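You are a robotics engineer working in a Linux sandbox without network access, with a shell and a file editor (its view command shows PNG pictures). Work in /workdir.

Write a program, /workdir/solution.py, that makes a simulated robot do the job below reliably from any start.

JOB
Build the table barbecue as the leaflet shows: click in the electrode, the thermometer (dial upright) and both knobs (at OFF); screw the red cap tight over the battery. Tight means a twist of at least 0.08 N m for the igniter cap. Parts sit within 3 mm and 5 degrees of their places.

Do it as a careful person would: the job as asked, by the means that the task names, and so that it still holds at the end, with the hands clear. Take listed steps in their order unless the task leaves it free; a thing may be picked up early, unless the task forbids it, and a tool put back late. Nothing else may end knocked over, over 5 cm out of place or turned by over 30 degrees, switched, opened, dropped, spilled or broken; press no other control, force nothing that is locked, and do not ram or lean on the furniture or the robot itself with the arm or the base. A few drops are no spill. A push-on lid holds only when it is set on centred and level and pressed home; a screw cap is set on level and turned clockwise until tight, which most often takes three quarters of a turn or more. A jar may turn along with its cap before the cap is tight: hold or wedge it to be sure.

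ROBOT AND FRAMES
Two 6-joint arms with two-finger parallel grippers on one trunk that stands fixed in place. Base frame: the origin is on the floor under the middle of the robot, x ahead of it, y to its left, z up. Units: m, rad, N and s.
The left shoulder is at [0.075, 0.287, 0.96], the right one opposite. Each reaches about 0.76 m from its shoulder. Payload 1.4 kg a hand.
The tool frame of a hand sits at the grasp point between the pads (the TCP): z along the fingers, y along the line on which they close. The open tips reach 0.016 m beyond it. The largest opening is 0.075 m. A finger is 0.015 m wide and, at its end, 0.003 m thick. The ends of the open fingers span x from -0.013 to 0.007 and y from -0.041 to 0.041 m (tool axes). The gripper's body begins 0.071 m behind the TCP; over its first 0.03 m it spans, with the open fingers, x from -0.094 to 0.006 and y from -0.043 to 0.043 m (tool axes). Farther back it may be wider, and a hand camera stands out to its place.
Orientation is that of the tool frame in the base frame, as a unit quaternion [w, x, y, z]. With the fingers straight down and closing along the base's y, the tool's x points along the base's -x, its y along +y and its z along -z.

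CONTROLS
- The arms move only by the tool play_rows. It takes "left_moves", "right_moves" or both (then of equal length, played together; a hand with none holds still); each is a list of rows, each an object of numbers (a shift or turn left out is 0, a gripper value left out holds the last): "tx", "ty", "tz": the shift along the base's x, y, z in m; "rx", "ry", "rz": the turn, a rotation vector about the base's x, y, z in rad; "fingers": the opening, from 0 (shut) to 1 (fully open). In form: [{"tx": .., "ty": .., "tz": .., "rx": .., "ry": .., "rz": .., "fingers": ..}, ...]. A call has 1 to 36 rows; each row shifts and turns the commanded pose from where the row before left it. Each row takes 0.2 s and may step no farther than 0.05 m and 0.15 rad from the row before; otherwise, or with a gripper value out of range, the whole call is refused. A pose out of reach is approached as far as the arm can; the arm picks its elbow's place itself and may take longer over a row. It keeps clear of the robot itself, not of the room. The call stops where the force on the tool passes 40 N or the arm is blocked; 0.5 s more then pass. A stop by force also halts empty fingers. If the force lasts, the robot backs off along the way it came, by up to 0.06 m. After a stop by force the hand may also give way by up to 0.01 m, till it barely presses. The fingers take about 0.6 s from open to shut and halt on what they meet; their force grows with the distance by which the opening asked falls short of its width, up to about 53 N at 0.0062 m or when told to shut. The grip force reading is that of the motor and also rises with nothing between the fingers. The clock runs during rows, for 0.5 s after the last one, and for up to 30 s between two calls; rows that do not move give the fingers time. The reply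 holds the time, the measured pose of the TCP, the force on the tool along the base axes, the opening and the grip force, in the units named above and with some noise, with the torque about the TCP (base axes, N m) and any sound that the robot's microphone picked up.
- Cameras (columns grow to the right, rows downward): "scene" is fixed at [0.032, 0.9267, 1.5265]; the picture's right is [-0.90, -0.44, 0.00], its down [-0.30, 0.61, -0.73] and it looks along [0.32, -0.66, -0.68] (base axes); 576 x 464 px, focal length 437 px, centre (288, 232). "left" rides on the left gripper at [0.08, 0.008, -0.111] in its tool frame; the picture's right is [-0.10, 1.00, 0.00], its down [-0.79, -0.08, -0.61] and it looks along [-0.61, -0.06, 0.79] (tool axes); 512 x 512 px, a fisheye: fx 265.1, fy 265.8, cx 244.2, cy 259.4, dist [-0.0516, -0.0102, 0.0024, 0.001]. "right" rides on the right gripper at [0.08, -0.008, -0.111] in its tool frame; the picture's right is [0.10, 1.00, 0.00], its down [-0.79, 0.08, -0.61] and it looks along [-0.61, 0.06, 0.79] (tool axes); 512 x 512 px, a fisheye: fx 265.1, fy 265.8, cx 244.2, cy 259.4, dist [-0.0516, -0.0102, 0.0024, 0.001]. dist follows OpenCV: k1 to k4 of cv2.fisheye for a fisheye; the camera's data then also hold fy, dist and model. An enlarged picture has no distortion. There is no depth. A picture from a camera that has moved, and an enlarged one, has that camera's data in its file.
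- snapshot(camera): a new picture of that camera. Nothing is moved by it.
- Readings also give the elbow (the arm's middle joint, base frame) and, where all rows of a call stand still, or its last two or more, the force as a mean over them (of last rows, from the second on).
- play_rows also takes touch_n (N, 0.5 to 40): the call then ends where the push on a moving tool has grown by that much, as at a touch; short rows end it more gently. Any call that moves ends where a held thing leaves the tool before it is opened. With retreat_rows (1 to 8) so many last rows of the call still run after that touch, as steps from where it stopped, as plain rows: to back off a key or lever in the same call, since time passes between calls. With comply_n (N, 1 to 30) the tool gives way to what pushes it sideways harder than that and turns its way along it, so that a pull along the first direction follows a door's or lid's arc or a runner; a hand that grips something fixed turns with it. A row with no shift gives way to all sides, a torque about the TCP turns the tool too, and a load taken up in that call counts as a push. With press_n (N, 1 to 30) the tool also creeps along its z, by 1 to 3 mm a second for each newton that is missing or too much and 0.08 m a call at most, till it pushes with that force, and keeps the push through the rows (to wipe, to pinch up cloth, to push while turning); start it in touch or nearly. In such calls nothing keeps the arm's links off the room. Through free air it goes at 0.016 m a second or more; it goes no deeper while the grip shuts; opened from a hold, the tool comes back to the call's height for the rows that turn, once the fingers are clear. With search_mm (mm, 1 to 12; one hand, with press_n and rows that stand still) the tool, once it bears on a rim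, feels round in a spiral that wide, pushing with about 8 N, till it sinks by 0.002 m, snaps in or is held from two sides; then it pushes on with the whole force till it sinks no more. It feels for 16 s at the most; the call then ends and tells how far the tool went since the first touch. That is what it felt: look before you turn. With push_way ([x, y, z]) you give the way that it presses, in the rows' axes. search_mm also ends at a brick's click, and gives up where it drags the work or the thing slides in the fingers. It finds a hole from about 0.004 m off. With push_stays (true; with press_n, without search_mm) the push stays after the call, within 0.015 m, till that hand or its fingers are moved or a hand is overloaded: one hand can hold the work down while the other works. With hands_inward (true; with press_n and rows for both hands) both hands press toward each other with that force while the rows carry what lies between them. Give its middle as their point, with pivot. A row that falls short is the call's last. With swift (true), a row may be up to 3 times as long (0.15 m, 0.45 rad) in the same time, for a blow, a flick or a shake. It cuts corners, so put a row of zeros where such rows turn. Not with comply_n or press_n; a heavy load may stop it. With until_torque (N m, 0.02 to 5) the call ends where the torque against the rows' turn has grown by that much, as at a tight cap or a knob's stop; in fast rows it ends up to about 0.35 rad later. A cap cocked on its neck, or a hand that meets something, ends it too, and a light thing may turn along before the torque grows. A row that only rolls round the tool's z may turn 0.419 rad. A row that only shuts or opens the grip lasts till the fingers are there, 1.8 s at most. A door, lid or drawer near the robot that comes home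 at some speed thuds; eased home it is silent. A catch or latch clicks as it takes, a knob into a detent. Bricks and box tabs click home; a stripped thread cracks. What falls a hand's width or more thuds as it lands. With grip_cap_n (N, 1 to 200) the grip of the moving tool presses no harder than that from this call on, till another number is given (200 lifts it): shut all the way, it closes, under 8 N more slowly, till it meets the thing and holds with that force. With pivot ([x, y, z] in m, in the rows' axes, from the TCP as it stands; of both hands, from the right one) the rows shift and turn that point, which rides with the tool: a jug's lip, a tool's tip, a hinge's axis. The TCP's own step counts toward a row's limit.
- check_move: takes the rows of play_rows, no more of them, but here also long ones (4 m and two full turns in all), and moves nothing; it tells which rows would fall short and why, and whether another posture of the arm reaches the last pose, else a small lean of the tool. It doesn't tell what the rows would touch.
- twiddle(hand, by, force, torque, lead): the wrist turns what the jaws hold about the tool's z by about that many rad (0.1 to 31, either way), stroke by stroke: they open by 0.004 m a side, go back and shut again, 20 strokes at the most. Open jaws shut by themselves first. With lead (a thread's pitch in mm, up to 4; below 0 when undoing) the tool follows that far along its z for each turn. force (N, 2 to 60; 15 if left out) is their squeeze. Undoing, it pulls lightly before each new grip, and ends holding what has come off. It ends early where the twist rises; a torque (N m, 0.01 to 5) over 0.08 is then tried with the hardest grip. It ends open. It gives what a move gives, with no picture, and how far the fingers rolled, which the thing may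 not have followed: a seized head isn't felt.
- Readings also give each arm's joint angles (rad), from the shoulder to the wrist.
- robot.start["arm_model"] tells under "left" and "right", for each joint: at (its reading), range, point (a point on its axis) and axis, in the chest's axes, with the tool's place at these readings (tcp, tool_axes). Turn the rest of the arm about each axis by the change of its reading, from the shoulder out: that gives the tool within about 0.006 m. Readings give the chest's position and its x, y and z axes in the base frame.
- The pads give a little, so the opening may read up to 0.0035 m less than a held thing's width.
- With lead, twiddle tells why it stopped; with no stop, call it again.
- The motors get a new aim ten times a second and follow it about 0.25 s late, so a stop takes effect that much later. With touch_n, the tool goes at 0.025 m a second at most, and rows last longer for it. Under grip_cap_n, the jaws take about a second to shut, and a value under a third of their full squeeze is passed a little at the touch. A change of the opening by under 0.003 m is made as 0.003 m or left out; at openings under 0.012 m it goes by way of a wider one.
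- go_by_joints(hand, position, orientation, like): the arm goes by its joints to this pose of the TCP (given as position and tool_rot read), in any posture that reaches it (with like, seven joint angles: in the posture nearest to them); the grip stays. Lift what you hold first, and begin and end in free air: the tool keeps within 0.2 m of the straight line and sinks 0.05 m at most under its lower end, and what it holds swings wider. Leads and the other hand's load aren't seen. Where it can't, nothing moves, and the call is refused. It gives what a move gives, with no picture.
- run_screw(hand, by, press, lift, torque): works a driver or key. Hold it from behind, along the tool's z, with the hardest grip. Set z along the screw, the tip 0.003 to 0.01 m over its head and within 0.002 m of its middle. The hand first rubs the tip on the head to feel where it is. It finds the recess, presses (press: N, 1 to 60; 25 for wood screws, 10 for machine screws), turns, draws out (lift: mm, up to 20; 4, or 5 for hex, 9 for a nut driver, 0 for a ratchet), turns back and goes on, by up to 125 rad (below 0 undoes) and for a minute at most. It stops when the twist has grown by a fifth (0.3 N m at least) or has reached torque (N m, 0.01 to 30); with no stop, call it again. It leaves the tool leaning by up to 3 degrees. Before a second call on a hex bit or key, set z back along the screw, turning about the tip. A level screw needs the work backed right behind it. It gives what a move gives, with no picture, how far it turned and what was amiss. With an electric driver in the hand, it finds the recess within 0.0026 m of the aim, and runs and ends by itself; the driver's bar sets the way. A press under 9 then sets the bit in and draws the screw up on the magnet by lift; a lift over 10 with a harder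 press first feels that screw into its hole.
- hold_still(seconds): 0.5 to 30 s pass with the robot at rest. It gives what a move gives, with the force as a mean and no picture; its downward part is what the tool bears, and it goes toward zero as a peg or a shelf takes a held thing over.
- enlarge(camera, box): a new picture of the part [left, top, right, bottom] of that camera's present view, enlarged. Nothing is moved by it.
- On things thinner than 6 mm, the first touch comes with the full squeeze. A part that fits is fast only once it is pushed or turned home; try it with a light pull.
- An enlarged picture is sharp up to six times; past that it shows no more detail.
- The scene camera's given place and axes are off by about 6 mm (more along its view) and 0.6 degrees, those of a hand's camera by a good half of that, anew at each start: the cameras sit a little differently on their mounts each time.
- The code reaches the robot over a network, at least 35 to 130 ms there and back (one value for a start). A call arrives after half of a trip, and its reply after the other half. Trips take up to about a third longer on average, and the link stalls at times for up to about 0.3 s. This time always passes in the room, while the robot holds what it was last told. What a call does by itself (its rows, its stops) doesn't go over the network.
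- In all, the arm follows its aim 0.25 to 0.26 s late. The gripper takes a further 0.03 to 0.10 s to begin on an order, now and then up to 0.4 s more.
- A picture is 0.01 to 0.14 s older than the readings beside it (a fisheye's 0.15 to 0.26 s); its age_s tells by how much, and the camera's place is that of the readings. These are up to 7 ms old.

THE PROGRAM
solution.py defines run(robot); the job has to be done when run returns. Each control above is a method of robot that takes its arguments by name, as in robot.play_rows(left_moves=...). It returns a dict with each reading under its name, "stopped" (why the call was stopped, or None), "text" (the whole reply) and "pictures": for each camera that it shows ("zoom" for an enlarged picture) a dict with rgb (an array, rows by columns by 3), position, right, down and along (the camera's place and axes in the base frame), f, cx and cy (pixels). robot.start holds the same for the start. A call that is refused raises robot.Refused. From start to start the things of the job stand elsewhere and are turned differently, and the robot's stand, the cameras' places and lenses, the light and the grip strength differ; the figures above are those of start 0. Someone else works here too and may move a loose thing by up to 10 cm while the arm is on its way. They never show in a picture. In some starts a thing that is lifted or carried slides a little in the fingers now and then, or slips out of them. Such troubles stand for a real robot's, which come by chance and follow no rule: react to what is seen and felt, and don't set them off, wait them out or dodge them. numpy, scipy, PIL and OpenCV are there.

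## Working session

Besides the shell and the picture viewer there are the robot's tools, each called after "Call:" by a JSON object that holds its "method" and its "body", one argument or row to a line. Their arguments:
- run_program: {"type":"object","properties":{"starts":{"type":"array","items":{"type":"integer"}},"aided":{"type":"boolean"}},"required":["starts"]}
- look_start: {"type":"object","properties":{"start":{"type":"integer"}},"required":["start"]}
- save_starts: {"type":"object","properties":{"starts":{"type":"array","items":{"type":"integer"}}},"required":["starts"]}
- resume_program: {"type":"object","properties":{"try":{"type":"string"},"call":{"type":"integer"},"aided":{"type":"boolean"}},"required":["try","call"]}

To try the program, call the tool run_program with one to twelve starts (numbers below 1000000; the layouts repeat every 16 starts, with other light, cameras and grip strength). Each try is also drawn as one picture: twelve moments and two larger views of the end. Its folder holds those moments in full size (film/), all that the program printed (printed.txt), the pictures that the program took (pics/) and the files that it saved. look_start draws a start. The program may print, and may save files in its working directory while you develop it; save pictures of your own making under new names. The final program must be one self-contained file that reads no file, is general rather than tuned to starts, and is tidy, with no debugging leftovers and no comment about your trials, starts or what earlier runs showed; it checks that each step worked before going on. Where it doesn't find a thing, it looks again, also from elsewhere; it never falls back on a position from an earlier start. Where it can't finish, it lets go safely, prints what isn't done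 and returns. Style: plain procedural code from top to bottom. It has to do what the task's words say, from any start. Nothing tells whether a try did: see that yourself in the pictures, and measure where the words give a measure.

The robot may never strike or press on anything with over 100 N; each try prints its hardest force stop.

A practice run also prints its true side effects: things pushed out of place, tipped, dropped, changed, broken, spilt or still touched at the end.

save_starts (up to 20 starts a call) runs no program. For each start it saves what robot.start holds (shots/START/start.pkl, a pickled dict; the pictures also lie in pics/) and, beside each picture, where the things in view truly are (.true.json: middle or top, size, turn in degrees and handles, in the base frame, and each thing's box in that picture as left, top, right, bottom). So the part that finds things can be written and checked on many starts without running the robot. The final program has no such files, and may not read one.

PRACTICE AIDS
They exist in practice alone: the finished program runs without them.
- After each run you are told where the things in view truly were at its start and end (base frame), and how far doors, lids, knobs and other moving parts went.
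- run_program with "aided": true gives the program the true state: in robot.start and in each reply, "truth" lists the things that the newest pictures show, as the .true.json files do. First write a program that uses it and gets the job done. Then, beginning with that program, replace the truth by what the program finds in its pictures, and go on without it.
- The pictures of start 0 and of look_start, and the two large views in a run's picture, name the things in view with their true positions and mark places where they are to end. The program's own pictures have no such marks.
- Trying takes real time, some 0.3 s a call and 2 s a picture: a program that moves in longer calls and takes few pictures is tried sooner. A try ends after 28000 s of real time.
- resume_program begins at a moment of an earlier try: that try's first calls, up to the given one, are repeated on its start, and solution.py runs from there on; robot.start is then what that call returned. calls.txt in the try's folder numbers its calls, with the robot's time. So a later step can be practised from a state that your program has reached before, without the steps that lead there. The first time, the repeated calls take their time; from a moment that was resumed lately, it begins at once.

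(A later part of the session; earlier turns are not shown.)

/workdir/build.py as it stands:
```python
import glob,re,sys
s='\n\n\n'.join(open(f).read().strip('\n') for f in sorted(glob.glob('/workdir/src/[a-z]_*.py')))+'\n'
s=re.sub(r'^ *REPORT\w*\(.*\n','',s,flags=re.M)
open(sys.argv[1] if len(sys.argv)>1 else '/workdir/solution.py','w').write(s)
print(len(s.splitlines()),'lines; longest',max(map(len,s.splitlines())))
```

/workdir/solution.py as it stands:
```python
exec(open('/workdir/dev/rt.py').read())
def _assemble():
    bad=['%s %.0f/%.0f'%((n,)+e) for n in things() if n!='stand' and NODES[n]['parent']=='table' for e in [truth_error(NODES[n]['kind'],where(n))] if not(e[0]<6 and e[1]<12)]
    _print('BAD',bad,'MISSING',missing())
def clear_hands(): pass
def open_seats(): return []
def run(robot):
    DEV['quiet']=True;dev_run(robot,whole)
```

Call:
{"method": "run_program", "body": {
  "starts": [138,133,129,57,154,149,147,146],
  "aided": true
}}

```text
start 138: the program ran to its end; ended at 115 s after 53 calls; force stops 0; side effects: none; picture: runs/066_start138/film.png
truly, at the start (base frame, m): barbecue firebox middle [0.479, 0.214, 0.799], turned -87.0 degrees; foil grease cup middle [0.315, 0.01, 0.751], turned -106.0 degrees; burner tube middle [0.546, -0.207, 0.751], turned -93.0 degrees; burner tube middle [0.539, -0.261, 0.751], turned 84.0 degrees; flame tent middle [0.541, 0.031, 0.751], turned -92.0 degrees; flame tent middle [0.541, -0.069, 0.751], turned -91.0 degrees; flame tent middle [0.543, -0.146, 0.751], turned -92.0 degrees; half grate middle [0.35, 0.587, 0.747], turned -93.0 degrees; half grate middle [0.359, 0.438, 0.747], turned -90.0 degrees; igniter battery middle [0.327, 0.195, 0.765], turned 124.0 degrees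; barbecue hood middle [0.545, 0.513, 0.793], turned -90.0 degrees; spark electrode middle [0.417, -0.002, 0.746], turned -117.0 degrees; burner knob middle [0.402, -0.094, 0.752], turned 166.0 degrees; burner knob middle [0.288, -0.145, 0.752], turned -2.0 degrees; igniter cap middle [0.322, -0.256, 0.752], turned -152.0 degrees; hood thermometer middle [0.404, -0.178, 0.764], turned -89.0 degrees
truly, at the end (base frame, m): barbecue firebox middle [0.479, 0.214, 0.799], turned -87.0 degrees; foil grease cup middle [0.315, 0.01, 0.751], turned -106.0 degrees; burner tube middle [0.546, -0.207, 0.751], turned -93.0 degrees; burner tube middle [0.539, -0.261, 0.751], turned 84.0 degrees; flame tent middle [0.541, 0.031, 0.751], turned -92.0 degrees; flame tent middle [0.541, -0.069, 0.751], turned -91.0 degrees; flame tent middle [0.543, -0.146, 0.751], turned -92.0 degrees; half grate middle [0.35, 0.587, 0.747], turned -93.0 degrees; half grate middle [0.359, 0.438, 0.747], turned -90.0 degrees; barbecue hood middle [0.545, 0.513, 0.793], turned -90.0 degrees; spark electrode middle [0.417, -0.002, 0.746], turned -117.0 degrees; burner knob middle [0.402, -0.094, 0.752], turned 166.0 degrees; burner knob middle [0.288, -0.145, 0.752], turned -2.0 degrees; igniter cap middle [0.322, -0.256, 0.752], turned -152.0 degrees; hood thermometer middle [0.404, -0.178, 0.764], turned -89.0 degrees; parts block middle [0.405, -0.206, 0.754], turned -89.0 degrees
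BAD ['rack nan/nan'] MISSING []
The barbecue is built.

start 133: the program ran to its end; ended at 124 s after 63 calls; force stops 0; side effects: none; picture: runs/066_start133/film.png
truly, at the start (base frame, m): barbecue firebox middle [0.493, 0.094, 0.799], turned -88.0 degrees; foil grease cup middle [0.301, 0.067, 0.751], turned 155.0 degrees; burner tube middle [0.566, -0.318, 0.751], turned -98.0 degrees; burner tube middle [0.645, -0.372, 0.751], turned -91.0 degrees; flame tent middle [0.54, -0.087, 0.751], turned -90.0 degrees; flame tent middle [0.548, -0.172, 0.751], turned -89.0 degrees; flame tent middle [0.556, -0.246, 0.751], turned -95.0 degrees; half grate middle [0.342, 0.495, 0.747], turned -88.0 degrees; half grate middle [0.345, 0.321, 0.747], turned -92.0 degrees; igniter battery middle [0.434, -0.345, 0.765], turned 37.0 degrees; barbecue hood middle [0.542, 0.394, 0.793], turned -89.0 degrees; spark electrode middle [0.442, -0.155, 0.746], turned -27.0 degrees; burner knob middle [0.29, -0.109, 0.752], turned -105.0 degrees; burner knob middle [0.357, -0.144, 0.752], turned 24.0 degrees; igniter cap middle [0.284, -0.045, 0.752], turned 129.0 degrees; hood thermometer middle [0.399, -0.237, 0.764], turned -90.0 degrees
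truly, at the end (base frame, m): barbecue firebox middle [0.493, 0.094, 0.799], turned -88.0 degrees; foil grease cup middle [0.301, 0.067, 0.751], turned 155.0 degrees; burner tube middle [0.566, -0.318, 0.751], turned -98.0 degrees; burner tube middle [0.645, -0.372, 0.751], turned -91.0 degrees; flame tent middle [0.54, -0.087, 0.751], turned -90.0 degrees; flame tent middle [0.548, -0.172, 0.751], turned -89.0 degrees; flame tent middle [0.556, -0.246, 0.751], turned -95.0 degrees; half grate middle [0.342, 0.495, 0.747], turned -88.0 degrees; half grate middle [0.345, 0.321, 0.747], turned -92.0 degrees; igniter battery middle [0.434, -0.345, 0.765], turned 37.0 degrees; barbecue hood middle [0.542, 0.394, 0.793], turned -89.0 degrees; spark electrode middle [0.442, -0.155, 0.746], turned -27.0 degrees; burner knob middle [0.29, -0.109, 0.752], turned -105.0 degrees; burner knob middle [0.357, -0.144, 0.752], turned 24.0 degrees; hood thermometer middle [0.399, -0.237, 0.764], turned -90.0 degrees; parts block middle [0.399, -0.265, 0.754], turned -90.0 degrees
BAD ['rack 4/90'] MISSING []
The barbecue is built.

start 129: the program ran to its end; ended at 119 s after 59 calls; force stops 0; side effects: none; picture: runs/066_start129/film.png
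truly, at the start (base frame, m): barbecue firebox middle [0.518, 0.252, 0.799], turned -90.0 degrees; foil grease cup middle [0.35, 0.306, 0.751], turned -2.0 degrees; burner tube middle [0.662, -0.166, 0.751], turned -89.0 degrees; burner tube middle [0.608, -0.218, 0.751], turned -92.0 degrees; flame tent middle [0.605, 0.061, 0.751], turned -90.0 degrees; flame tent middle [0.59, -0.013, 0.751], turned -90.0 degrees; flame tent middle [0.681, -0.086, 0.751], turned -98.0 degrees; half grate middle [0.389, 0.636, 0.747], turned 86.0 degrees; half grate middle [0.402, 0.477, 0.747], turned -93.0 degrees; igniter battery middle [0.361, 0.118, 0.765], turned 11.0 degrees; barbecue hood middle [0.67, 0.606, 0.793], turned -165.0 degrees; spark electrode middle [0.49, 0.082, 0.746], turned 27.0 degrees; burner knob middle [0.4, 0.067, 0.752], turned -44.0 degrees; burner knob middle [0.334, 0.051, 0.752], turned 163.0 degrees; igniter cap middle [0.38, -0.214, 0.752], turned 77.0 degrees; hood thermometer middle [0.439, 0.018, 0.758], turned -106.0 degrees
truly, at the end (base frame, m): barbecue firebox middle [0.518, 0.252, 0.799], turned -90.0 degrees; foil grease cup middle [0.35, 0.306, 0.751], turned -2.0 degrees; burner tube middle [0.662, -0.166, 0.751], turned -89.0 degrees; burner tube middle [0.608, -0.218, 0.751], turned -92.0 degrees; flame tent middle [0.605, 0.061, 0.751], turned -90.0 degrees; flame tent middle [0.59, -0.013, 0.751], turned -90.0 degrees; flame tent middle [0.681, -0.086, 0.751], turned -98.0 degrees; half grate middle [0.389, 0.636, 0.747], turned 86.0 degrees; half grate middle [0.402, 0.477, 0.747], turned -93.0 degrees; igniter battery middle [0.361, 0.118, 0.765], turned 11.0 degrees; barbecue hood middle [0.67, 0.606, 0.793], turned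 -165.0 degrees; spark electrode middle [0.49, 0.082, 0.746], turned 27.0 degrees; burner knob middle [0.4, 0.067, 0.752], turned -44.0 degrees; burner knob middle [0.334, 0.051, 0.752], turned 163.0 degrees; igniter cap middle [0.38, -0.214, 0.752], turned 77.0 degrees; hood thermometer middle [0.439, 0.018, 0.758], turned -106.0 degrees
BAD ['rack nan/nan'] MISSING []
The barbecue is built.

start 57: the program ran to its end; ended at 157 s after 76 calls; force stops 0; side effects: none; picture: runs/066_start57/film.png
truly, at the start (base frame, m): barbecue firebox middle [0.429, 0.211, 0.799], turned -93.0 degrees; foil grease cup middle [0.335, 0.003, 0.751], turned -65.0 degrees; burner tube middle [0.588, -0.199, 0.751], turned -89.0 degrees; burner tube middle [0.41, -0.27, 0.751], turned -100.0 degrees; flame tent middle [0.507, 0.019, 0.751], turned -95.0 degrees; flame tent middle [0.508, -0.053, 0.751], turned -90.0 degrees; flame tent middle [0.488, -0.13, 0.751], turned -95.0 degrees; half grate middle [0.294, 0.587, 0.747], turned -96.0 degrees; half grate middle [0.291, 0.436, 0.747], turned -90.0 degrees; igniter battery middle [0.237, -0.262, 0.765], turned 33.0 degrees; barbecue hood middle [0.495, 0.51, 0.793], turned -90.0 degrees; spark electrode middle [0.252, -0.129, 0.746], turned -166.0 degrees; burner knob middle [0.257, 0.102, 0.752], turned -102.0 degrees; burner knob middle [0.256, -0.187, 0.752], turned -7.0 degrees; igniter cap middle [0.48, -0.195, 0.752], turned -6.0 degrees; hood thermometer middle [0.366, -0.116, 0.764], turned -86.0 degrees
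truly, at the end (base frame, m): barbecue firebox middle [0.429, 0.211, 0.799], turned -93.0 degrees; foil grease cup middle [0.335, 0.003, 0.751], turned -65.0 degrees; burner tube middle [0.588, -0.199, 0.751], turned -89.0 degrees; burner tube middle [0.41, -0.27, 0.751], turned -100.0 degrees; flame tent middle [0.507, 0.019, 0.751], turned -95.0 degrees; flame tent middle [0.508, -0.053, 0.751], turned -90.0 degrees; flame tent middle [0.488, -0.13, 0.751], turned -95.0 degrees; half grate middle [0.294, 0.587, 0.747], turned -96.0 degrees; half grate middle [0.291, 0.436, 0.747], turned -90.0 degrees; igniter battery middle [0.237, -0.262, 0.765], turned 33.0 degrees; barbecue hood middle [0.495, 0.51, 0.793], turned -90.0 degrees; spark electrode middle [0.252, -0.129, 0.746], turned -166.0 degrees; burner knob middle [0.257, 0.102, 0.752], turned -102.0 degrees; burner knob middle [0.256, -0.187, 0.752], turned -7.0 degrees; igniter cap middle [0.48, -0.195, 0.752], turned -6.0 degrees; hood thermometer middle [0.366, -0.116, 0.764], turned -86.0 degrees
BAD ['rack nan/nan', 'battery 8/0'] MISSING []
The barbecue is built.

start 154: the program ran to its end; ended at 119 s after 56 calls; force stops 0; side effects: none; picture: runs/066_start154/film.png
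truly, at the start (base frame, m): barbecue firebox middle [0.479, 0.215, 0.799], turned -87.0 degrees; foil grease cup middle [0.315, 0.011, 0.751], turned -106.0 degrees; burner tube middle [0.546, -0.207, 0.751], turned -93.0 degrees; burner tube middle [0.539, -0.261, 0.751], turned 84.0 degrees; flame tent middle [0.541, 0.031, 0.751], turned -92.0 degrees; flame tent middle [0.541, -0.069, 0.751], turned -91.0 degrees; flame tent middle [0.543, -0.146, 0.751], turned -92.0 degrees; half grate middle [0.35, 0.587, 0.747], turned -93.0 degrees; half grate middle [0.359, 0.438, 0.747], turned -90.0 degrees; igniter battery middle [0.327, 0.195, 0.765], turned 124.0 degrees; barbecue hood middle [0.545, 0.513, 0.793], turned -90.0 degrees; spark electrode middle [0.417, -0.001, 0.746], turned -117.0 degrees; burner knob middle [0.402, -0.094, 0.752], turned 166.0 degrees; burner knob middle [0.288, -0.145, 0.752], turned -2.0 degrees; igniter cap middle [0.322, -0.256, 0.752], turned -152.0 degrees; hood thermometer middle [0.405, -0.178, 0.764], turned -89.0 degrees
truly, at the end (base frame, m): barbecue firebox middle [0.479, 0.215, 0.799], turned -87.0 degrees; foil grease cup middle [0.315, 0.011, 0.751], turned -106.0 degrees; burner tube middle [0.546, -0.207, 0.751], turned -93.0 degrees; burner tube middle [0.539, -0.261, 0.751], turned 84.0 degrees; flame tent middle [0.541, 0.031, 0.751], turned -92.0 degrees; flame tent middle [0.541, -0.069, 0.751], turned -91.0 degrees; flame tent middle [0.543, -0.146, 0.751], turned -92.0 degrees; half grate middle [0.35, 0.587, 0.747], turned -93.0 degrees; half grate middle [0.359, 0.438, 0.747], turned -90.0 degrees; igniter battery middle [0.327, 0.195, 0.765], turned 124.0 degrees; barbecue hood middle [0.545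, 0.513, 0.793], turned -90.0 degrees; spark electrode middle [0.417, -0.001, 0.746], turned -117.0 degrees; burner knob middle [0.402, -0.094, 0.752], turned 166.0 degrees; igniter cap middle [0.322, -0.256, 0.752], turned -152.0 degrees; hood thermometer middle [0.405, -0.178, 0.764], turned -89.0 degrees; parts block middle [0.405, -0.206, 0.754], turned -89.0 degrees
BAD ['rack 6/91'] MISSING []
The barbecue is built.

start 149: the program ran to its end; ended at 114 s after 53 calls; force stops 0; side effects: none; picture: runs/066_start149/film.png
truly, at the start (base frame, m): barbecue firebox middle [0.493, 0.094, 0.799], turned -88.0 degrees; foil grease cup middle [0.301, 0.067, 0.751], turned 155.0 degrees; burner tube middle [0.566, -0.318, 0.751], turned -98.0 degrees; burner tube middle [0.645, -0.372, 0.751], turned -91.0 degrees; flame tent middle [0.54, -0.087, 0.751], turned -90.0 degrees; flame tent middle [0.548, -0.172, 0.751], turned -89.0 degrees; flame tent middle [0.556, -0.246, 0.751], turned -95.0 degrees; half grate middle [0.342, 0.495, 0.747], turned -88.0 degrees; half grate middle [0.345, 0.321, 0.747], turned -92.0 degrees; igniter battery middle [0.434, -0.345, 0.765], turned 37.0 degrees; barbecue hood middle [0.542, 0.394, 0.793], turned -89.0 degrees; spark electrode middle [0.442, -0.155, 0.746], turned -27.0 degrees; burner knob middle [0.29, -0.109, 0.752], turned -105.0 degrees; burner knob middle [0.357, -0.144, 0.752], turned 24.0 degrees; igniter cap middle [0.284, -0.045, 0.752], turned 129.0 degrees; hood thermometer middle [0.399, -0.237, 0.764], turned -90.0 degrees
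truly, at the end (base frame, m): barbecue firebox middle [0.493, 0.094, 0.799], turned -88.0 degrees; foil grease cup middle [0.301, 0.067, 0.751], turned 155.0 degrees; burner tube middle [0.566, -0.318, 0.751], turned -98.0 degrees; burner tube middle [0.645, -0.372, 0.751], turned -91.0 degrees; flame tent middle [0.54, -0.087, 0.751], turned -90.0 degrees; flame tent middle [0.548, -0.172, 0.751], turned -89.0 degrees; flame tent middle [0.556, -0.246, 0.751], turned -95.0 degrees; half grate middle [0.342, 0.495, 0.747], turned -88.0 degrees; half grate middle [0.345, 0.321, 0.747], turned -92.0 degrees; igniter battery middle [0.434, -0.345, 0.765], turned 37.0 degrees; barbecue hood middle [0.542, 0.394, 0.793], turned -89.0 degrees; spark electrode middle [0.442, -0.155, 0.746], turned -27.0 degrees; burner knob middle [0.29, -0.109, 0.752], turned -105.0 degrees; burner knob middle [0.357, -0.144, 0.752], turned 24.0 degrees; igniter cap middle [0.284, -0.045, 0.752], turned 129.0 degrees; hood thermometer middle [0.399, -0.237, 0.764], turned -90.0 degrees
BAD ['rack nan/nan'] MISSING []
The barbecue is built.

start 147: the program ran to its end; ended at 120 s after 52 calls; force stops 0; side effects: none; picture: runs/066_start147/film.png
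truly, at the start (base frame, m): barbecue firebox middle [0.529, 0.202, 0.799], turned -89.0 degrees; foil grease cup middle [0.343, 0.078, 0.751], turned 11.0 degrees; burner tube middle [0.441, -0.034, 0.751], turned -2.0 degrees; burner tube middle [0.67, -0.231, 0.751], turned 73.0 degrees; flame tent middle [0.606, 0.016, 0.751], turned -88.0 degrees; flame tent middle [0.607, -0.059, 0.751], turned -85.0 degrees; flame tent middle [0.616, -0.144, 0.751], turned -82.0 degrees; half grate middle [0.432, 0.599, 0.747], turned -174.0 degrees; half grate middle [0.387, 0.426, 0.747], turned -90.0 degrees; igniter battery middle [0.375, -0.003, 0.765], turned -64.0 degrees; barbecue hood middle [0.666, 0.551, 0.793], turned -178.0 degrees; spark electrode middle [0.498, 0.028, 0.746], turned -156.0 degrees; burner knob middle [0.363, -0.129, 0.752], turned -72.0 degrees; burner knob middle [0.376, -0.227, 0.752], turned 101.0 degrees; igniter cap middle [0.546, -0.21, 0.752], turned 86.0 degrees; hood thermometer middle [0.428, -0.147, 0.763], turned 93.0 degrees
truly, at the end (base frame, m): barbecue firebox middle [0.529, 0.202, 0.799], turned -89.0 degrees; foil grease cup middle [0.343, 0.078, 0.751], turned 11.0 degrees; burner tube middle [0.441, -0.034, 0.751], turned -2.0 degrees; burner tube middle [0.67, -0.231, 0.751], turned 73.0 degrees; flame tent middle [0.606, 0.016, 0.751], turned -88.0 degrees; flame tent middle [0.607, -0.059, 0.751], turned -85.0 degrees; flame tent middle [0.616, -0.144, 0.751], turned -82.0 degrees; half grate middle [0.432, 0.599, 0.747], turned -174.0 degrees; half grate middle [0.387, 0.426, 0.747], turned -90.0 degrees; barbecue hood middle [0.666, 0.551, 0.793], turned -178.0 degrees; spark electrode middle [0.498, 0.028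, 0.746], turned -156.0 degrees; igniter cap middle [0.546, -0.21, 0.752], turned 86.0 degrees; hood thermometer middle [0.428, -0.147, 0.763], turned 93.0 degrees; parts block middle [0.464, -0.18, 0.754], turned -79.0 degrees; leaflet middle [0.776, 0.203, 0.975], turned -90.0 degrees
BAD ['thermometer 7/9', 'rack nan/nan'] MISSING []
The barbecue is built.

start 146: the program ran to its end; ended at 223 s after 104 calls; force stops 0; side effects: none; picture: runs/066_start146/film.png
truly, at the start (base frame, m): barbecue firebox middle [0.506, 0.25, 0.799], turned -89.0 degrees; foil grease cup middle [0.368, 0.037, 0.751], turned -109.0 degrees; burner tube middle [0.564, -0.103, 0.751], turned -78.0 degrees; burner tube middle [0.664, -0.204, 0.751], turned 100.0 degrees; flame tent middle [0.588, 0.062, 0.751], turned -97.0 degrees; flame tent middle [0.562, -0.021, 0.751], turned -90.0 degrees; flame tent middle [0.749, -0.113, 0.751], turned -100.0 degrees; half grate middle [0.401, 0.635, 0.747], turned -86.0 degrees; half grate middle [0.405, 0.482, 0.747], turned -90.0 degrees; igniter battery middle [0.309, -0.209, 0.765], turned -51.0 degrees; barbecue hood middle [0.595, 0.563, 0.793], turned -90.0 degrees; spark electrode middle [0.472, 0.079, 0.746], turned 39.0 degrees; burner knob middle [0.36, -0.089, 0.752], turned 151.0 degrees; burner knob middle [0.367, -0.208, 0.752], turned -19.0 degrees; igniter cap middle [0.326, -0.154, 0.752], turned -179.0 degrees; hood thermometer middle [0.433, -0.032, 0.758], turned -31.0 degrees
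truly, at the end (base frame, m): barbecue firebox middle [0.506, 0.25, 0.799], turned -89.0 degrees; foil grease cup middle [0.368, 0.037, 0.751], turned -109.0 degrees; burner tube middle [0.564, -0.103, 0.751], turned -78.0 degrees; burner tube middle [0.664, -0.204, 0.751], turned 100.0 degrees; flame tent middle [0.588, 0.062, 0.751], turned -97.0 degrees; flame tent middle [0.562, -0.021, 0.751], turned -90.0 degrees; flame tent middle [0.749, -0.113, 0.751], turned -100.0 degrees; half grate middle [0.401, 0.635, 0.747], turned -86.0 degrees; half grate middle [0.405, 0.482, 0.747], turned -90.0 degrees; igniter battery middle [0.309, -0.209, 0.765], turned -51.0 degrees; barbecue hood middle [0.595, 0.563, 0.793], turned -90.0 degrees; spark electrode middle [0.472, 0.079, 0.746], turned 39.0 degrees; burner knob middle [0.36, -0.089, 0.752], turned 151.0 degrees; burner knob middle [0.367, -0.208, 0.752], turned -19.0 degrees; igniter cap middle [0.326, -0.154, 0.752], turned -179.0 degrees; hood thermometer middle [0.433, -0.032, 0.758], turned -31.0 degrees
BAD ['rack nan/nan'] MISSING []
The barbecue is built.
```

```bash
cd /workdir; grep STAND runs/066*/log.txt | cut -c1-200; ls bak | tail -5; cp -r src bak/src_067
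```

```text
runs/066_start129/log.txt:   0     0 FIND_STAND 
runs/066_start129/log.txt:   7    14  STAND scene [0.7 0.4] yaw -0.4 True
runs/066_start129/log.txt:   9    19 CONFIRM_STAND 
runs/066_start129/log.txt:   9    19  STAND hand [0.4 4.4] yaw -1.0 False
runs/066_start133/log.txt:   0     0 FIND_STAND 
runs/066_start133/log.txt:  17    29  STAND scene [24.8 84.3] yaw -0.6 True
runs/066_start133/log.txt:  19    35 CONFIRM_STAND 
runs/066_start133/log.txt:  19    35  STAND hand [-2.6  6.4] yaw -1.0 False
runs/066_start138/log.txt:   0     0 FIND_STAND 
runs/066_start138/log.txt:   8    16  STAND scene [ 4.8 13.3] yaw -0.7 True
runs/066_start138/log.txt:  10    22 CONFIRM_STAND 
runs/066_start138/log.txt:  10    22  STAND hand [-5.9  1.3] yaw -0.9 False
runs/066_start146/log.txt:   0     0 FIND_STAND 
runs/066_start146/log.txt:  15    28  STAND scene [-2.5  2. ] yaw 1.0 True
runs/066_start146/log.txt:  17    33 CONFIRM_STAND 
runs/066_start146/log.txt:  17    33  STAND hand [-3.2 11. ] yaw 1.0 False
runs/066_start147/log.txt:   0     0 FIND_STAND 
runs/066_start147/log.txt:   7    13  STAND scene [-17.2   6. ] yaw -1.4 True
runs/066_start147/log.txt:   9    18 CONFIRM_STAND 
runs/066_start147/log.txt:   9    18  STAND hand [-8.7 -3.7] yaw -0.8 False
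runs/066_start149/log.txt:   0     0 FIND_STAND 
runs/066_start149/log.txt:  15    23  STAND scene [-8.8 20.8] yaw -0.9 True
runs/066_start149/log.txt:  17    28 CONFIRM_STAND 
runs/066_start149/log.txt:  17    28  STAND hand [-1.6  1.5] yaw -1.6 False
runs/066_start154/log.txt:   0     0 FIND_STAND 
runs/066_start154/log.txt:  15    28  STAND scene [-24.8  10.4] yaw 1.7 True
runs/066_start154/log.txt:  17    33 CONFIRM_STAND 
runs/066_start154/log.txt:  17    33  STAND hand [-2.8 13.7] yaw 0.8 False
runs/066_start57/log.txt:   0     0 FIND_STAND 
runs/066_start57/log.txt:  14    28  STAND scene [16.4 17.4] yaw -0.7 True
runs/066_start57/log.txt:  16    33 CONFIRM_STAND 
runs/066_start57/log.txt:  16    33  STAND hand [-4.3  2.7] yaw -1.1 False
src_052
src_053
src_057
src_061
src_063
```

```bash
cd /workdir; python build.py; cp solution.py bak/solution_built_067.py; python -m pyflakes solution.py 2>/dev/null | head; python -c "import ast;ast.parse(open('solution.py').read())"; wc solution.py; grep -n "open(\|pickle\|REPORT\|truth\|/workdir" solution.py | head; head -40 solution.py; df -h /workdir | tail -1
```

```text
3108 lines; longest 132
  3108  20501 155055 solution.py
1552:    pixels = pixels[sample(in_the_open(lens).astype(np.uint8), pixels[None])[0] * in_picture(lens, pixels) > 0]
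1580:def in_the_open(lens, *apart):
1662:        bare = in_the_open(lens, {"firebox": "stand", "hood": "stand", "thermometer": "rack"}.get(kind_name))
"""Builds the table barbecue with two soft arms, guided by the hand cameras."""
import functools
import itertools

import cv2
import numpy as np
from scipy.spatial import ConvexHull, cKDTree
from scipy.spatial.transform import Rotation

cv2.setNumThreads(1)
MM = 0.001
DEG = np.pi / 180
UP = np.array([0.0, 0.0, 1.0])

# ---------------------------------------------------------------- poses


def rot_x(a):
    c, s = np.cos(a), np.sin(a)
    return np.array([[1, 0, 0], [0, c, -s], [0, s, c]])


def rot_y(a):
    c, s = np.cos(a), np.sin(a)
    return np.array([[c, 0, s], [0, 1, 0], [-s, 0, c]])


def rot_z(a):
    c, s = np.cos(a), np.sin(a)
    return np.array([[c, -s, 0], [s, c, 0], [0, 0, 1]])


def rot(vector):
    return cv2.Rodrigues(np.asarray(vector, float))[0]


def rotvec(R):
    return Rotation.from_matrix(R).as_rotvec()


/dev/vda        252G   47G   35G  58% /
```

Call:
{"method": "run_program", "body": {
  "starts": [1000,1001,1002,1003,1004,1005]
}}

```text
start 1000: the program ran to its end; ended at 2230 s after 1509 calls; force stops 0; side effects: none; picture: runs/067_start1000/film.png
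truly, at the start (base frame, m): barbecue firebox middle [0.533, 0.201, 0.799], turned -89.0 degrees; foil grease cup middle [0.347, 0.032, 0.751], turned -164.0 degrees; burner tube middle [0.609, -0.217, 0.751], turned -95.0 degrees; burner tube middle [0.597, -0.268, 0.751], turned 87.0 degrees; flame tent middle [0.537, 0.006, 0.751], turned -88.0 degrees; flame tent middle [0.617, -0.071, 0.751], turned -91.0 degrees; flame tent middle [0.583, -0.144, 0.751], turned -86.0 degrees; half grate middle [0.395, 0.583, 0.747], turned -82.0 degrees; half grate middle [0.403, 0.433, 0.747], turned -90.0 degrees; igniter battery middle [0.305, -0.068, 0.765], turned 40.0 degrees; barbecue hood middle [0.595, 0.513, 0.793], turned -90.0 degrees; burner knob middle [0.382, -0.068, 0.752], turned 76.0 degrees; burner knob middle [0.37, -0.155, 0.752], turned -133.0 degrees; igniter cap middle [0.35, -0.245, 0.752], turned 18.0 degrees; hood thermometer middle [0.48, -0.239, 0.763], turned 32.0 degrees; parts block middle [0.446, -0.191, 0.754], turned -84.0 degrees
truly, at the end (base frame, m): barbecue firebox middle [0.533, 0.201, 0.799], turned -89.0 degrees; barbecue hood middle [0.565, 0.202, 0.901], turned -89.0 degrees; burner knob middle [0.44, 0.28, 0.847], turned -88.0 degrees; burner knob middle [0.442, 0.12, 0.847], turned -88.0 degrees; igniter cap middle [0.441, 0.2, 0.847], turned -77.0 degrees; hood thermometer middle [0.527, 0.201, 0.912], turned -88.0 degrees; parts block middle [0.446, -0.191, 0.754], turned -85.0 degrees
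truly, parts that move: wall cupboard light button slides from 0 (shut) to 2 (open) mm: -0 at the start, -0 to -0 on the way, -0 at the end
tent: it slipped out
cap: it does not get tight
thermometer: out of reach
The barbecue is built.

start 1001: the program ran to its end; ended at 2082 s after 1320 calls; force stops 0; side effects: none; picture: runs/067_start1001/film.png
truly, at the start (base frame, m): barbecue firebox middle [0.429, 0.211, 0.799], turned -93.0 degrees; foil grease cup middle [0.335, 0.003, 0.751], turned -65.0 degrees; burner tube middle [0.588, -0.199, 0.751], turned -89.0 degrees; burner tube middle [0.41, -0.27, 0.751], turned -100.0 degrees; flame tent middle [0.507, 0.019, 0.751], turned -95.0 degrees; flame tent middle [0.508, -0.053, 0.751], turned -90.0 degrees; flame tent middle [0.488, -0.13, 0.751], turned -95.0 degrees; half grate middle [0.294, 0.587, 0.747], turned -96.0 degrees; half grate middle [0.291, 0.436, 0.747], turned -90.0 degrees; igniter battery middle [0.237, -0.262, 0.765], turned 33.0 degrees; barbecue hood middle [0.495, 0.51, 0.793], turned -90.0 degrees; spark electrode middle [0.252, -0.129, 0.746], turned -166.0 degrees; burner knob middle [0.257, 0.102, 0.752], turned -102.0 degrees; burner knob middle [0.256, -0.187, 0.752], turned -7.0 degrees; igniter cap middle [0.48, -0.195, 0.752], turned -6.0 degrees; hood thermometer middle [0.366, -0.116, 0.764], turned -86.0 degrees
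truly, at the end (base frame, m): barbecue firebox middle [0.429, 0.211, 0.799], turned -93.0 degrees; barbecue hood middle [0.46, 0.209, 0.901], turned -93.0 degrees; burner knob middle [0.332, 0.136, 0.847], turned -94.0 degrees; burner knob middle [0.342, 0.296, 0.847], turned -94.0 degrees; igniter cap middle [0.337, 0.216, 0.847], turned -93.0 degrees; hood thermometer middle [0.423, 0.211, 0.912], turned -93.0 degrees; parts block middle [0.368, -0.144, 0.754], turned -86.0 degrees
burner: it slipped out
burner: it slipped out
grate: it has swung too far in the fingers
The barbecue is built.

start 1002: the program ran to its end; ended at 1667 s after 1192 calls; force stops 0; side effects: none; picture: runs/067_start1002/film.png
truly, at the start (base frame, m): barbecue firebox middle [0.479, 0.215, 0.799], turned -87.0 degrees; foil grease cup middle [0.315, 0.011, 0.751], turned -106.0 degrees; burner tube middle [0.546, -0.207, 0.751], turned -93.0 degrees; burner tube middle [0.539, -0.261, 0.751], turned 84.0 degrees; flame tent middle [0.541, 0.031, 0.751], turned -92.0 degrees; flame tent middle [0.541, -0.069, 0.751], turned -91.0 degrees; flame tent middle [0.543, -0.146, 0.751], turned -92.0 degrees; half grate middle [0.35, 0.587, 0.747], turned -93.0 degrees; half grate middle [0.359, 0.438, 0.747], turned -90.0 degrees; igniter battery middle [0.327, 0.195, 0.765], turned 124.0 degrees; barbecue hood middle [0.545, 0.513, 0.793], turned -90.0 degrees; spark electrode middle [0.417, -0.001, 0.746], turned -117.0 degrees; burner knob middle [0.402, -0.094, 0.752], turned 166.0 degrees; burner knob middle [0.288, -0.145, 0.752], turned -2.0 degrees; igniter cap middle [0.322, -0.256, 0.752], turned -152.0 degrees; hood thermometer middle [0.405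, -0.178, 0.764], turned -89.0 degrees
truly, at the end (base frame, m): barbecue firebox middle [0.479, 0.215, 0.799], turned -87.0 degrees; barbecue hood middle [0.511, 0.217, 0.901], turned -87.0 degrees; burner knob middle [0.392, 0.13, 0.847], turned -88.0 degrees; burner knob middle [0.384, 0.29, 0.847], turned -87.0 degrees; igniter cap middle [0.388, 0.21, 0.847], turned 128.0 degrees; hood thermometer middle [0.473, 0.215, 0.912], turned -87.0 degrees; parts block middle [0.405, -0.205, 0.754], turned -88.0 degrees
The barbecue is built.

start 1003: the program ran to its end; ended at 1924 s after 1306 calls; force stops 0; side effects: none; picture: runs/067_start1003/film.png
truly, at the start (base frame, m): barbecue firebox middle [0.451, 0.2, 0.799], turned -95.0 degrees; foil grease cup middle [0.349, 0.0, 0.751], turned -86.0 degrees; burner tube middle [0.537, -0.196, 0.751], turned -85.0 degrees; burner tube middle [0.539, -0.244, 0.751], turned 87.0 degrees; flame tent middle [0.54, 0.013, 0.751], turned -90.0 degrees; flame tent middle [0.558, -0.067, 0.751], turned -88.0 degrees; flame tent middle [0.54, -0.139, 0.751], turned -90.0 degrees; half grate middle [0.353, 0.588, 0.747], turned -90.0 degrees; half grate middle [0.343, 0.441, 0.747], turned 85.0 degrees; igniter battery middle [0.675, -0.217, 0.765], turned 36.0 degrees; barbecue hood middle [0.545, 0.513, 0.793], turned -90.0 degrees; spark electrode middle [0.346, -0.084, 0.746], turned 148.0 degrees; burner knob middle [0.285, -0.136, 0.752], turned 98.0 degrees; burner knob middle [0.291, -0.249, 0.752], turned -63.0 degrees; igniter cap middle [0.283, 0.167, 0.752], turned 153.0 degrees; hood thermometer middle [0.387, -0.27, 0.758], turned 143.0 degrees
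truly, at the end (base frame, m): barbecue firebox middle [0.445, 0.195, 0.799], turned -98.0 degrees; barbecue hood middle [0.477, 0.191, 0.901], turned -98.0 degrees; burner knob middle [0.366, 0.287, 0.847], turned -98.0 degrees; burner knob middle [0.343, 0.129, 0.847], turned -98.0 degrees; igniter cap middle [0.354, 0.208, 0.847], turned -144.0 degrees; hood thermometer middle [0.439, 0.196, 0.912], turned -97.0 degrees; parts block middle [0.4, -0.182, 0.754], turned -90.0 degrees; wall cupboard light button middle [0.533, -0.35, 1.186], slid to -0.0 (shut 0.0, open 0.002)
truly, parts that move: wall cupboard light button slides from 0 (shut) to 2 (open) mm: -0 at the start, -0 to -0 on the way, -0 at the end
knob: it is not where it was
cap: the hand does not get down to it
The barbecue is built.

start 1004: the program ran to its end; ended at 1935 s after 1358 calls; force stops 0; side effects: none; picture: runs/067_start1004/film.png
truly, at the start (base frame, m): barbecue firebox middle [0.416, 0.261, 0.799], turned -95.0 degrees; foil grease cup middle [0.326, 0.051, 0.751], turned -98.0 degrees; burner tube middle [0.535, -0.154, 0.751], turned -97.0 degrees; burner tube middle [0.482, -0.213, 0.751], turned 86.0 degrees; flame tent middle [0.47, 0.067, 0.751], turned -86.0 degrees; flame tent middle [0.497, -0.021, 0.751], turned -88.0 degrees; flame tent middle [0.49, -0.089, 0.751], turned -90.0 degrees; half grate middle [0.286, 0.632, 0.747], turned -91.0 degrees; half grate middle [0.303, 0.483, 0.747], turned -90.0 degrees; igniter battery middle [0.689, -0.152, 0.765], turned 146.0 degrees; barbecue hood middle [0.495, 0.563, 0.793], turned -90.0 degrees; spark electrode middle [0.353, -0.019, 0.746], turned -79.0 degrees; burner knob middle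 [0.283, -0.062, 0.752], turned -57.0 degrees; burner knob middle [0.246, -0.144, 0.752], turned -138.0 degrees; igniter cap middle [0.253, 0.156, 0.752], turned 85.0 degrees; hood thermometer middle [0.338, -0.217, 0.758], turned -65.0 degrees
truly, at the end (base frame, m): barbecue firebox middle [0.416, 0.261, 0.799], turned -95.0 degrees; barbecue hood middle [0.448, 0.259, 0.901], turned -95.0 degrees; burner knob middle [0.331, 0.348, 0.847], turned -94.0 degrees; burner knob middle [0.318, 0.188, 0.847], turned -94.0 degrees; igniter cap middle [0.325, 0.268, 0.847], turned -95.0 degrees; hood thermometer middle [0.41, 0.261, 0.912], turned -93.0 degrees; parts block middle [0.35, -0.132, 0.754], turned -90.0 degrees
tent: it has swung too far in the fingers
The barbecue is built.

start 1005: the program ran to its end; ended at 2143 s after 1499 calls; force stops 0; side effects: none; picture: runs/067_start1005/film.png
truly, at the start (base frame, m): barbecue firebox middle [0.49, 0.167, 0.799], turned -90.0 degrees; foil grease cup middle [0.311, -0.108, 0.751], turned -37.0 degrees; burner tube middle [0.54, -0.252, 0.751], turned -90.0 degrees; burner tube middle [0.711, -0.311, 0.751], turned 110.0 degrees; flame tent middle [0.497, -0.035, 0.751], turned -95.0 degrees; flame tent middle [0.55, -0.112, 0.751], turned -94.0 degrees; flame tent middle [0.545, -0.194, 0.751], turned -91.0 degrees; half grate middle [0.356, 0.53, 0.747], turned -87.0 degrees; half grate middle [0.343, 0.384, 0.747], turned -91.0 degrees; igniter battery middle [0.439, -0.165, 0.765], turned -115.0 degrees; barbecue hood middle [0.616, 0.5, 0.793], turned 178.0 degrees; spark electrode middle [0.43, -0.123, 0.746], turned -59.0 degrees; burner knob middle [0.326, 0.017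, 0.752], turned 100.0 degrees; burner knob middle [0.296, -0.206, 0.752], turned 113.0 degrees; igniter cap middle [0.562, -0.311, 0.752], turned -108.0 degrees; hood thermometer middle [0.356, -0.236, 0.752], turned 59.0 degrees
truly, at the end (base frame, m): barbecue firebox middle [0.49, 0.167, 0.799], turned -90.0 degrees; barbecue hood middle [0.52, 0.166, 0.901], turned -91.0 degrees; burner knob middle [0.399, 0.248, 0.847], turned -91.0 degrees; burner knob middle [0.398, 0.088, 0.847], turned -90.0 degrees; igniter cap middle [0.399, 0.168, 0.847], turned 71.0 degrees; hood thermometer middle [0.482, 0.166, 0.912], turned -90.0 degrees; parts block middle [0.4, -0.268, 0.754], turned -85.0 degrees
cup: it is not where it was
burner: it slipped out
burner: it slipped out
The barbecue is built.
```

```bash
cd /workdir; ls runs/067_start1000; ls runs/067_start1000/film | head -20; ls runs/067_start1000/pics | wc -l; head -c 600 runs/067_start1000/calls.txt; echo; tail -3 runs/067_start1000/calls.txt | cut -c1-300; ls runs/067_start1000/pics | tail -4
```

```text
calls.txt
film
film.png
pics
printed.txt
solution.py
00_0s.png
01_54s.png
02_124s.png
03_199s.png
04_318s.png
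05_489s.png
06_750s.png
07_932s.png
08_1146s.png
09_1417s.png
10_1835s.png
11_2230s.png
804
1 3.5 s play_rows
2 6.0 s play_rows
3 8.6 s play_rows
4 11.3 s play_rows
5 12.9 s play_rows
6 15.0 s play_rows
7 16.8 s play_rows
8 18.3 s play_rows
9 19.5 s play_rows
10 21.6 s play_rows
11 23.7 s play_rows
12 26.4 s play_rows
13 28.6 s play_rows
14 28.8 s snapshot
15 33.9 s play_rows
16 34.1 s snapshot
17 47.7 s enlarge
18 48.8 s enlarge
19 51.6 s enlarge
20 54.3 s enlarge
21 58.3 s enlarge
22 59.2 s enlarge
23 60.0 s enlarge
24 63.6 s play_rows
25 63.8 s snapshot
26 68.8 s enlarge
27 71.6 s enlarge
28 72.6 s enlarge
29 73.2 s enlarge
30 73.7 s enlarge
31 75.7 s enlarge
32 76.7 s enlarge
33 
1507 2227.3 s play_rows
1508 2228.7 s play_rows
1509 2230.2 s play_rows
990_zoom.json
990_zoom.png
998_zoom.json
998_zoom.png
```

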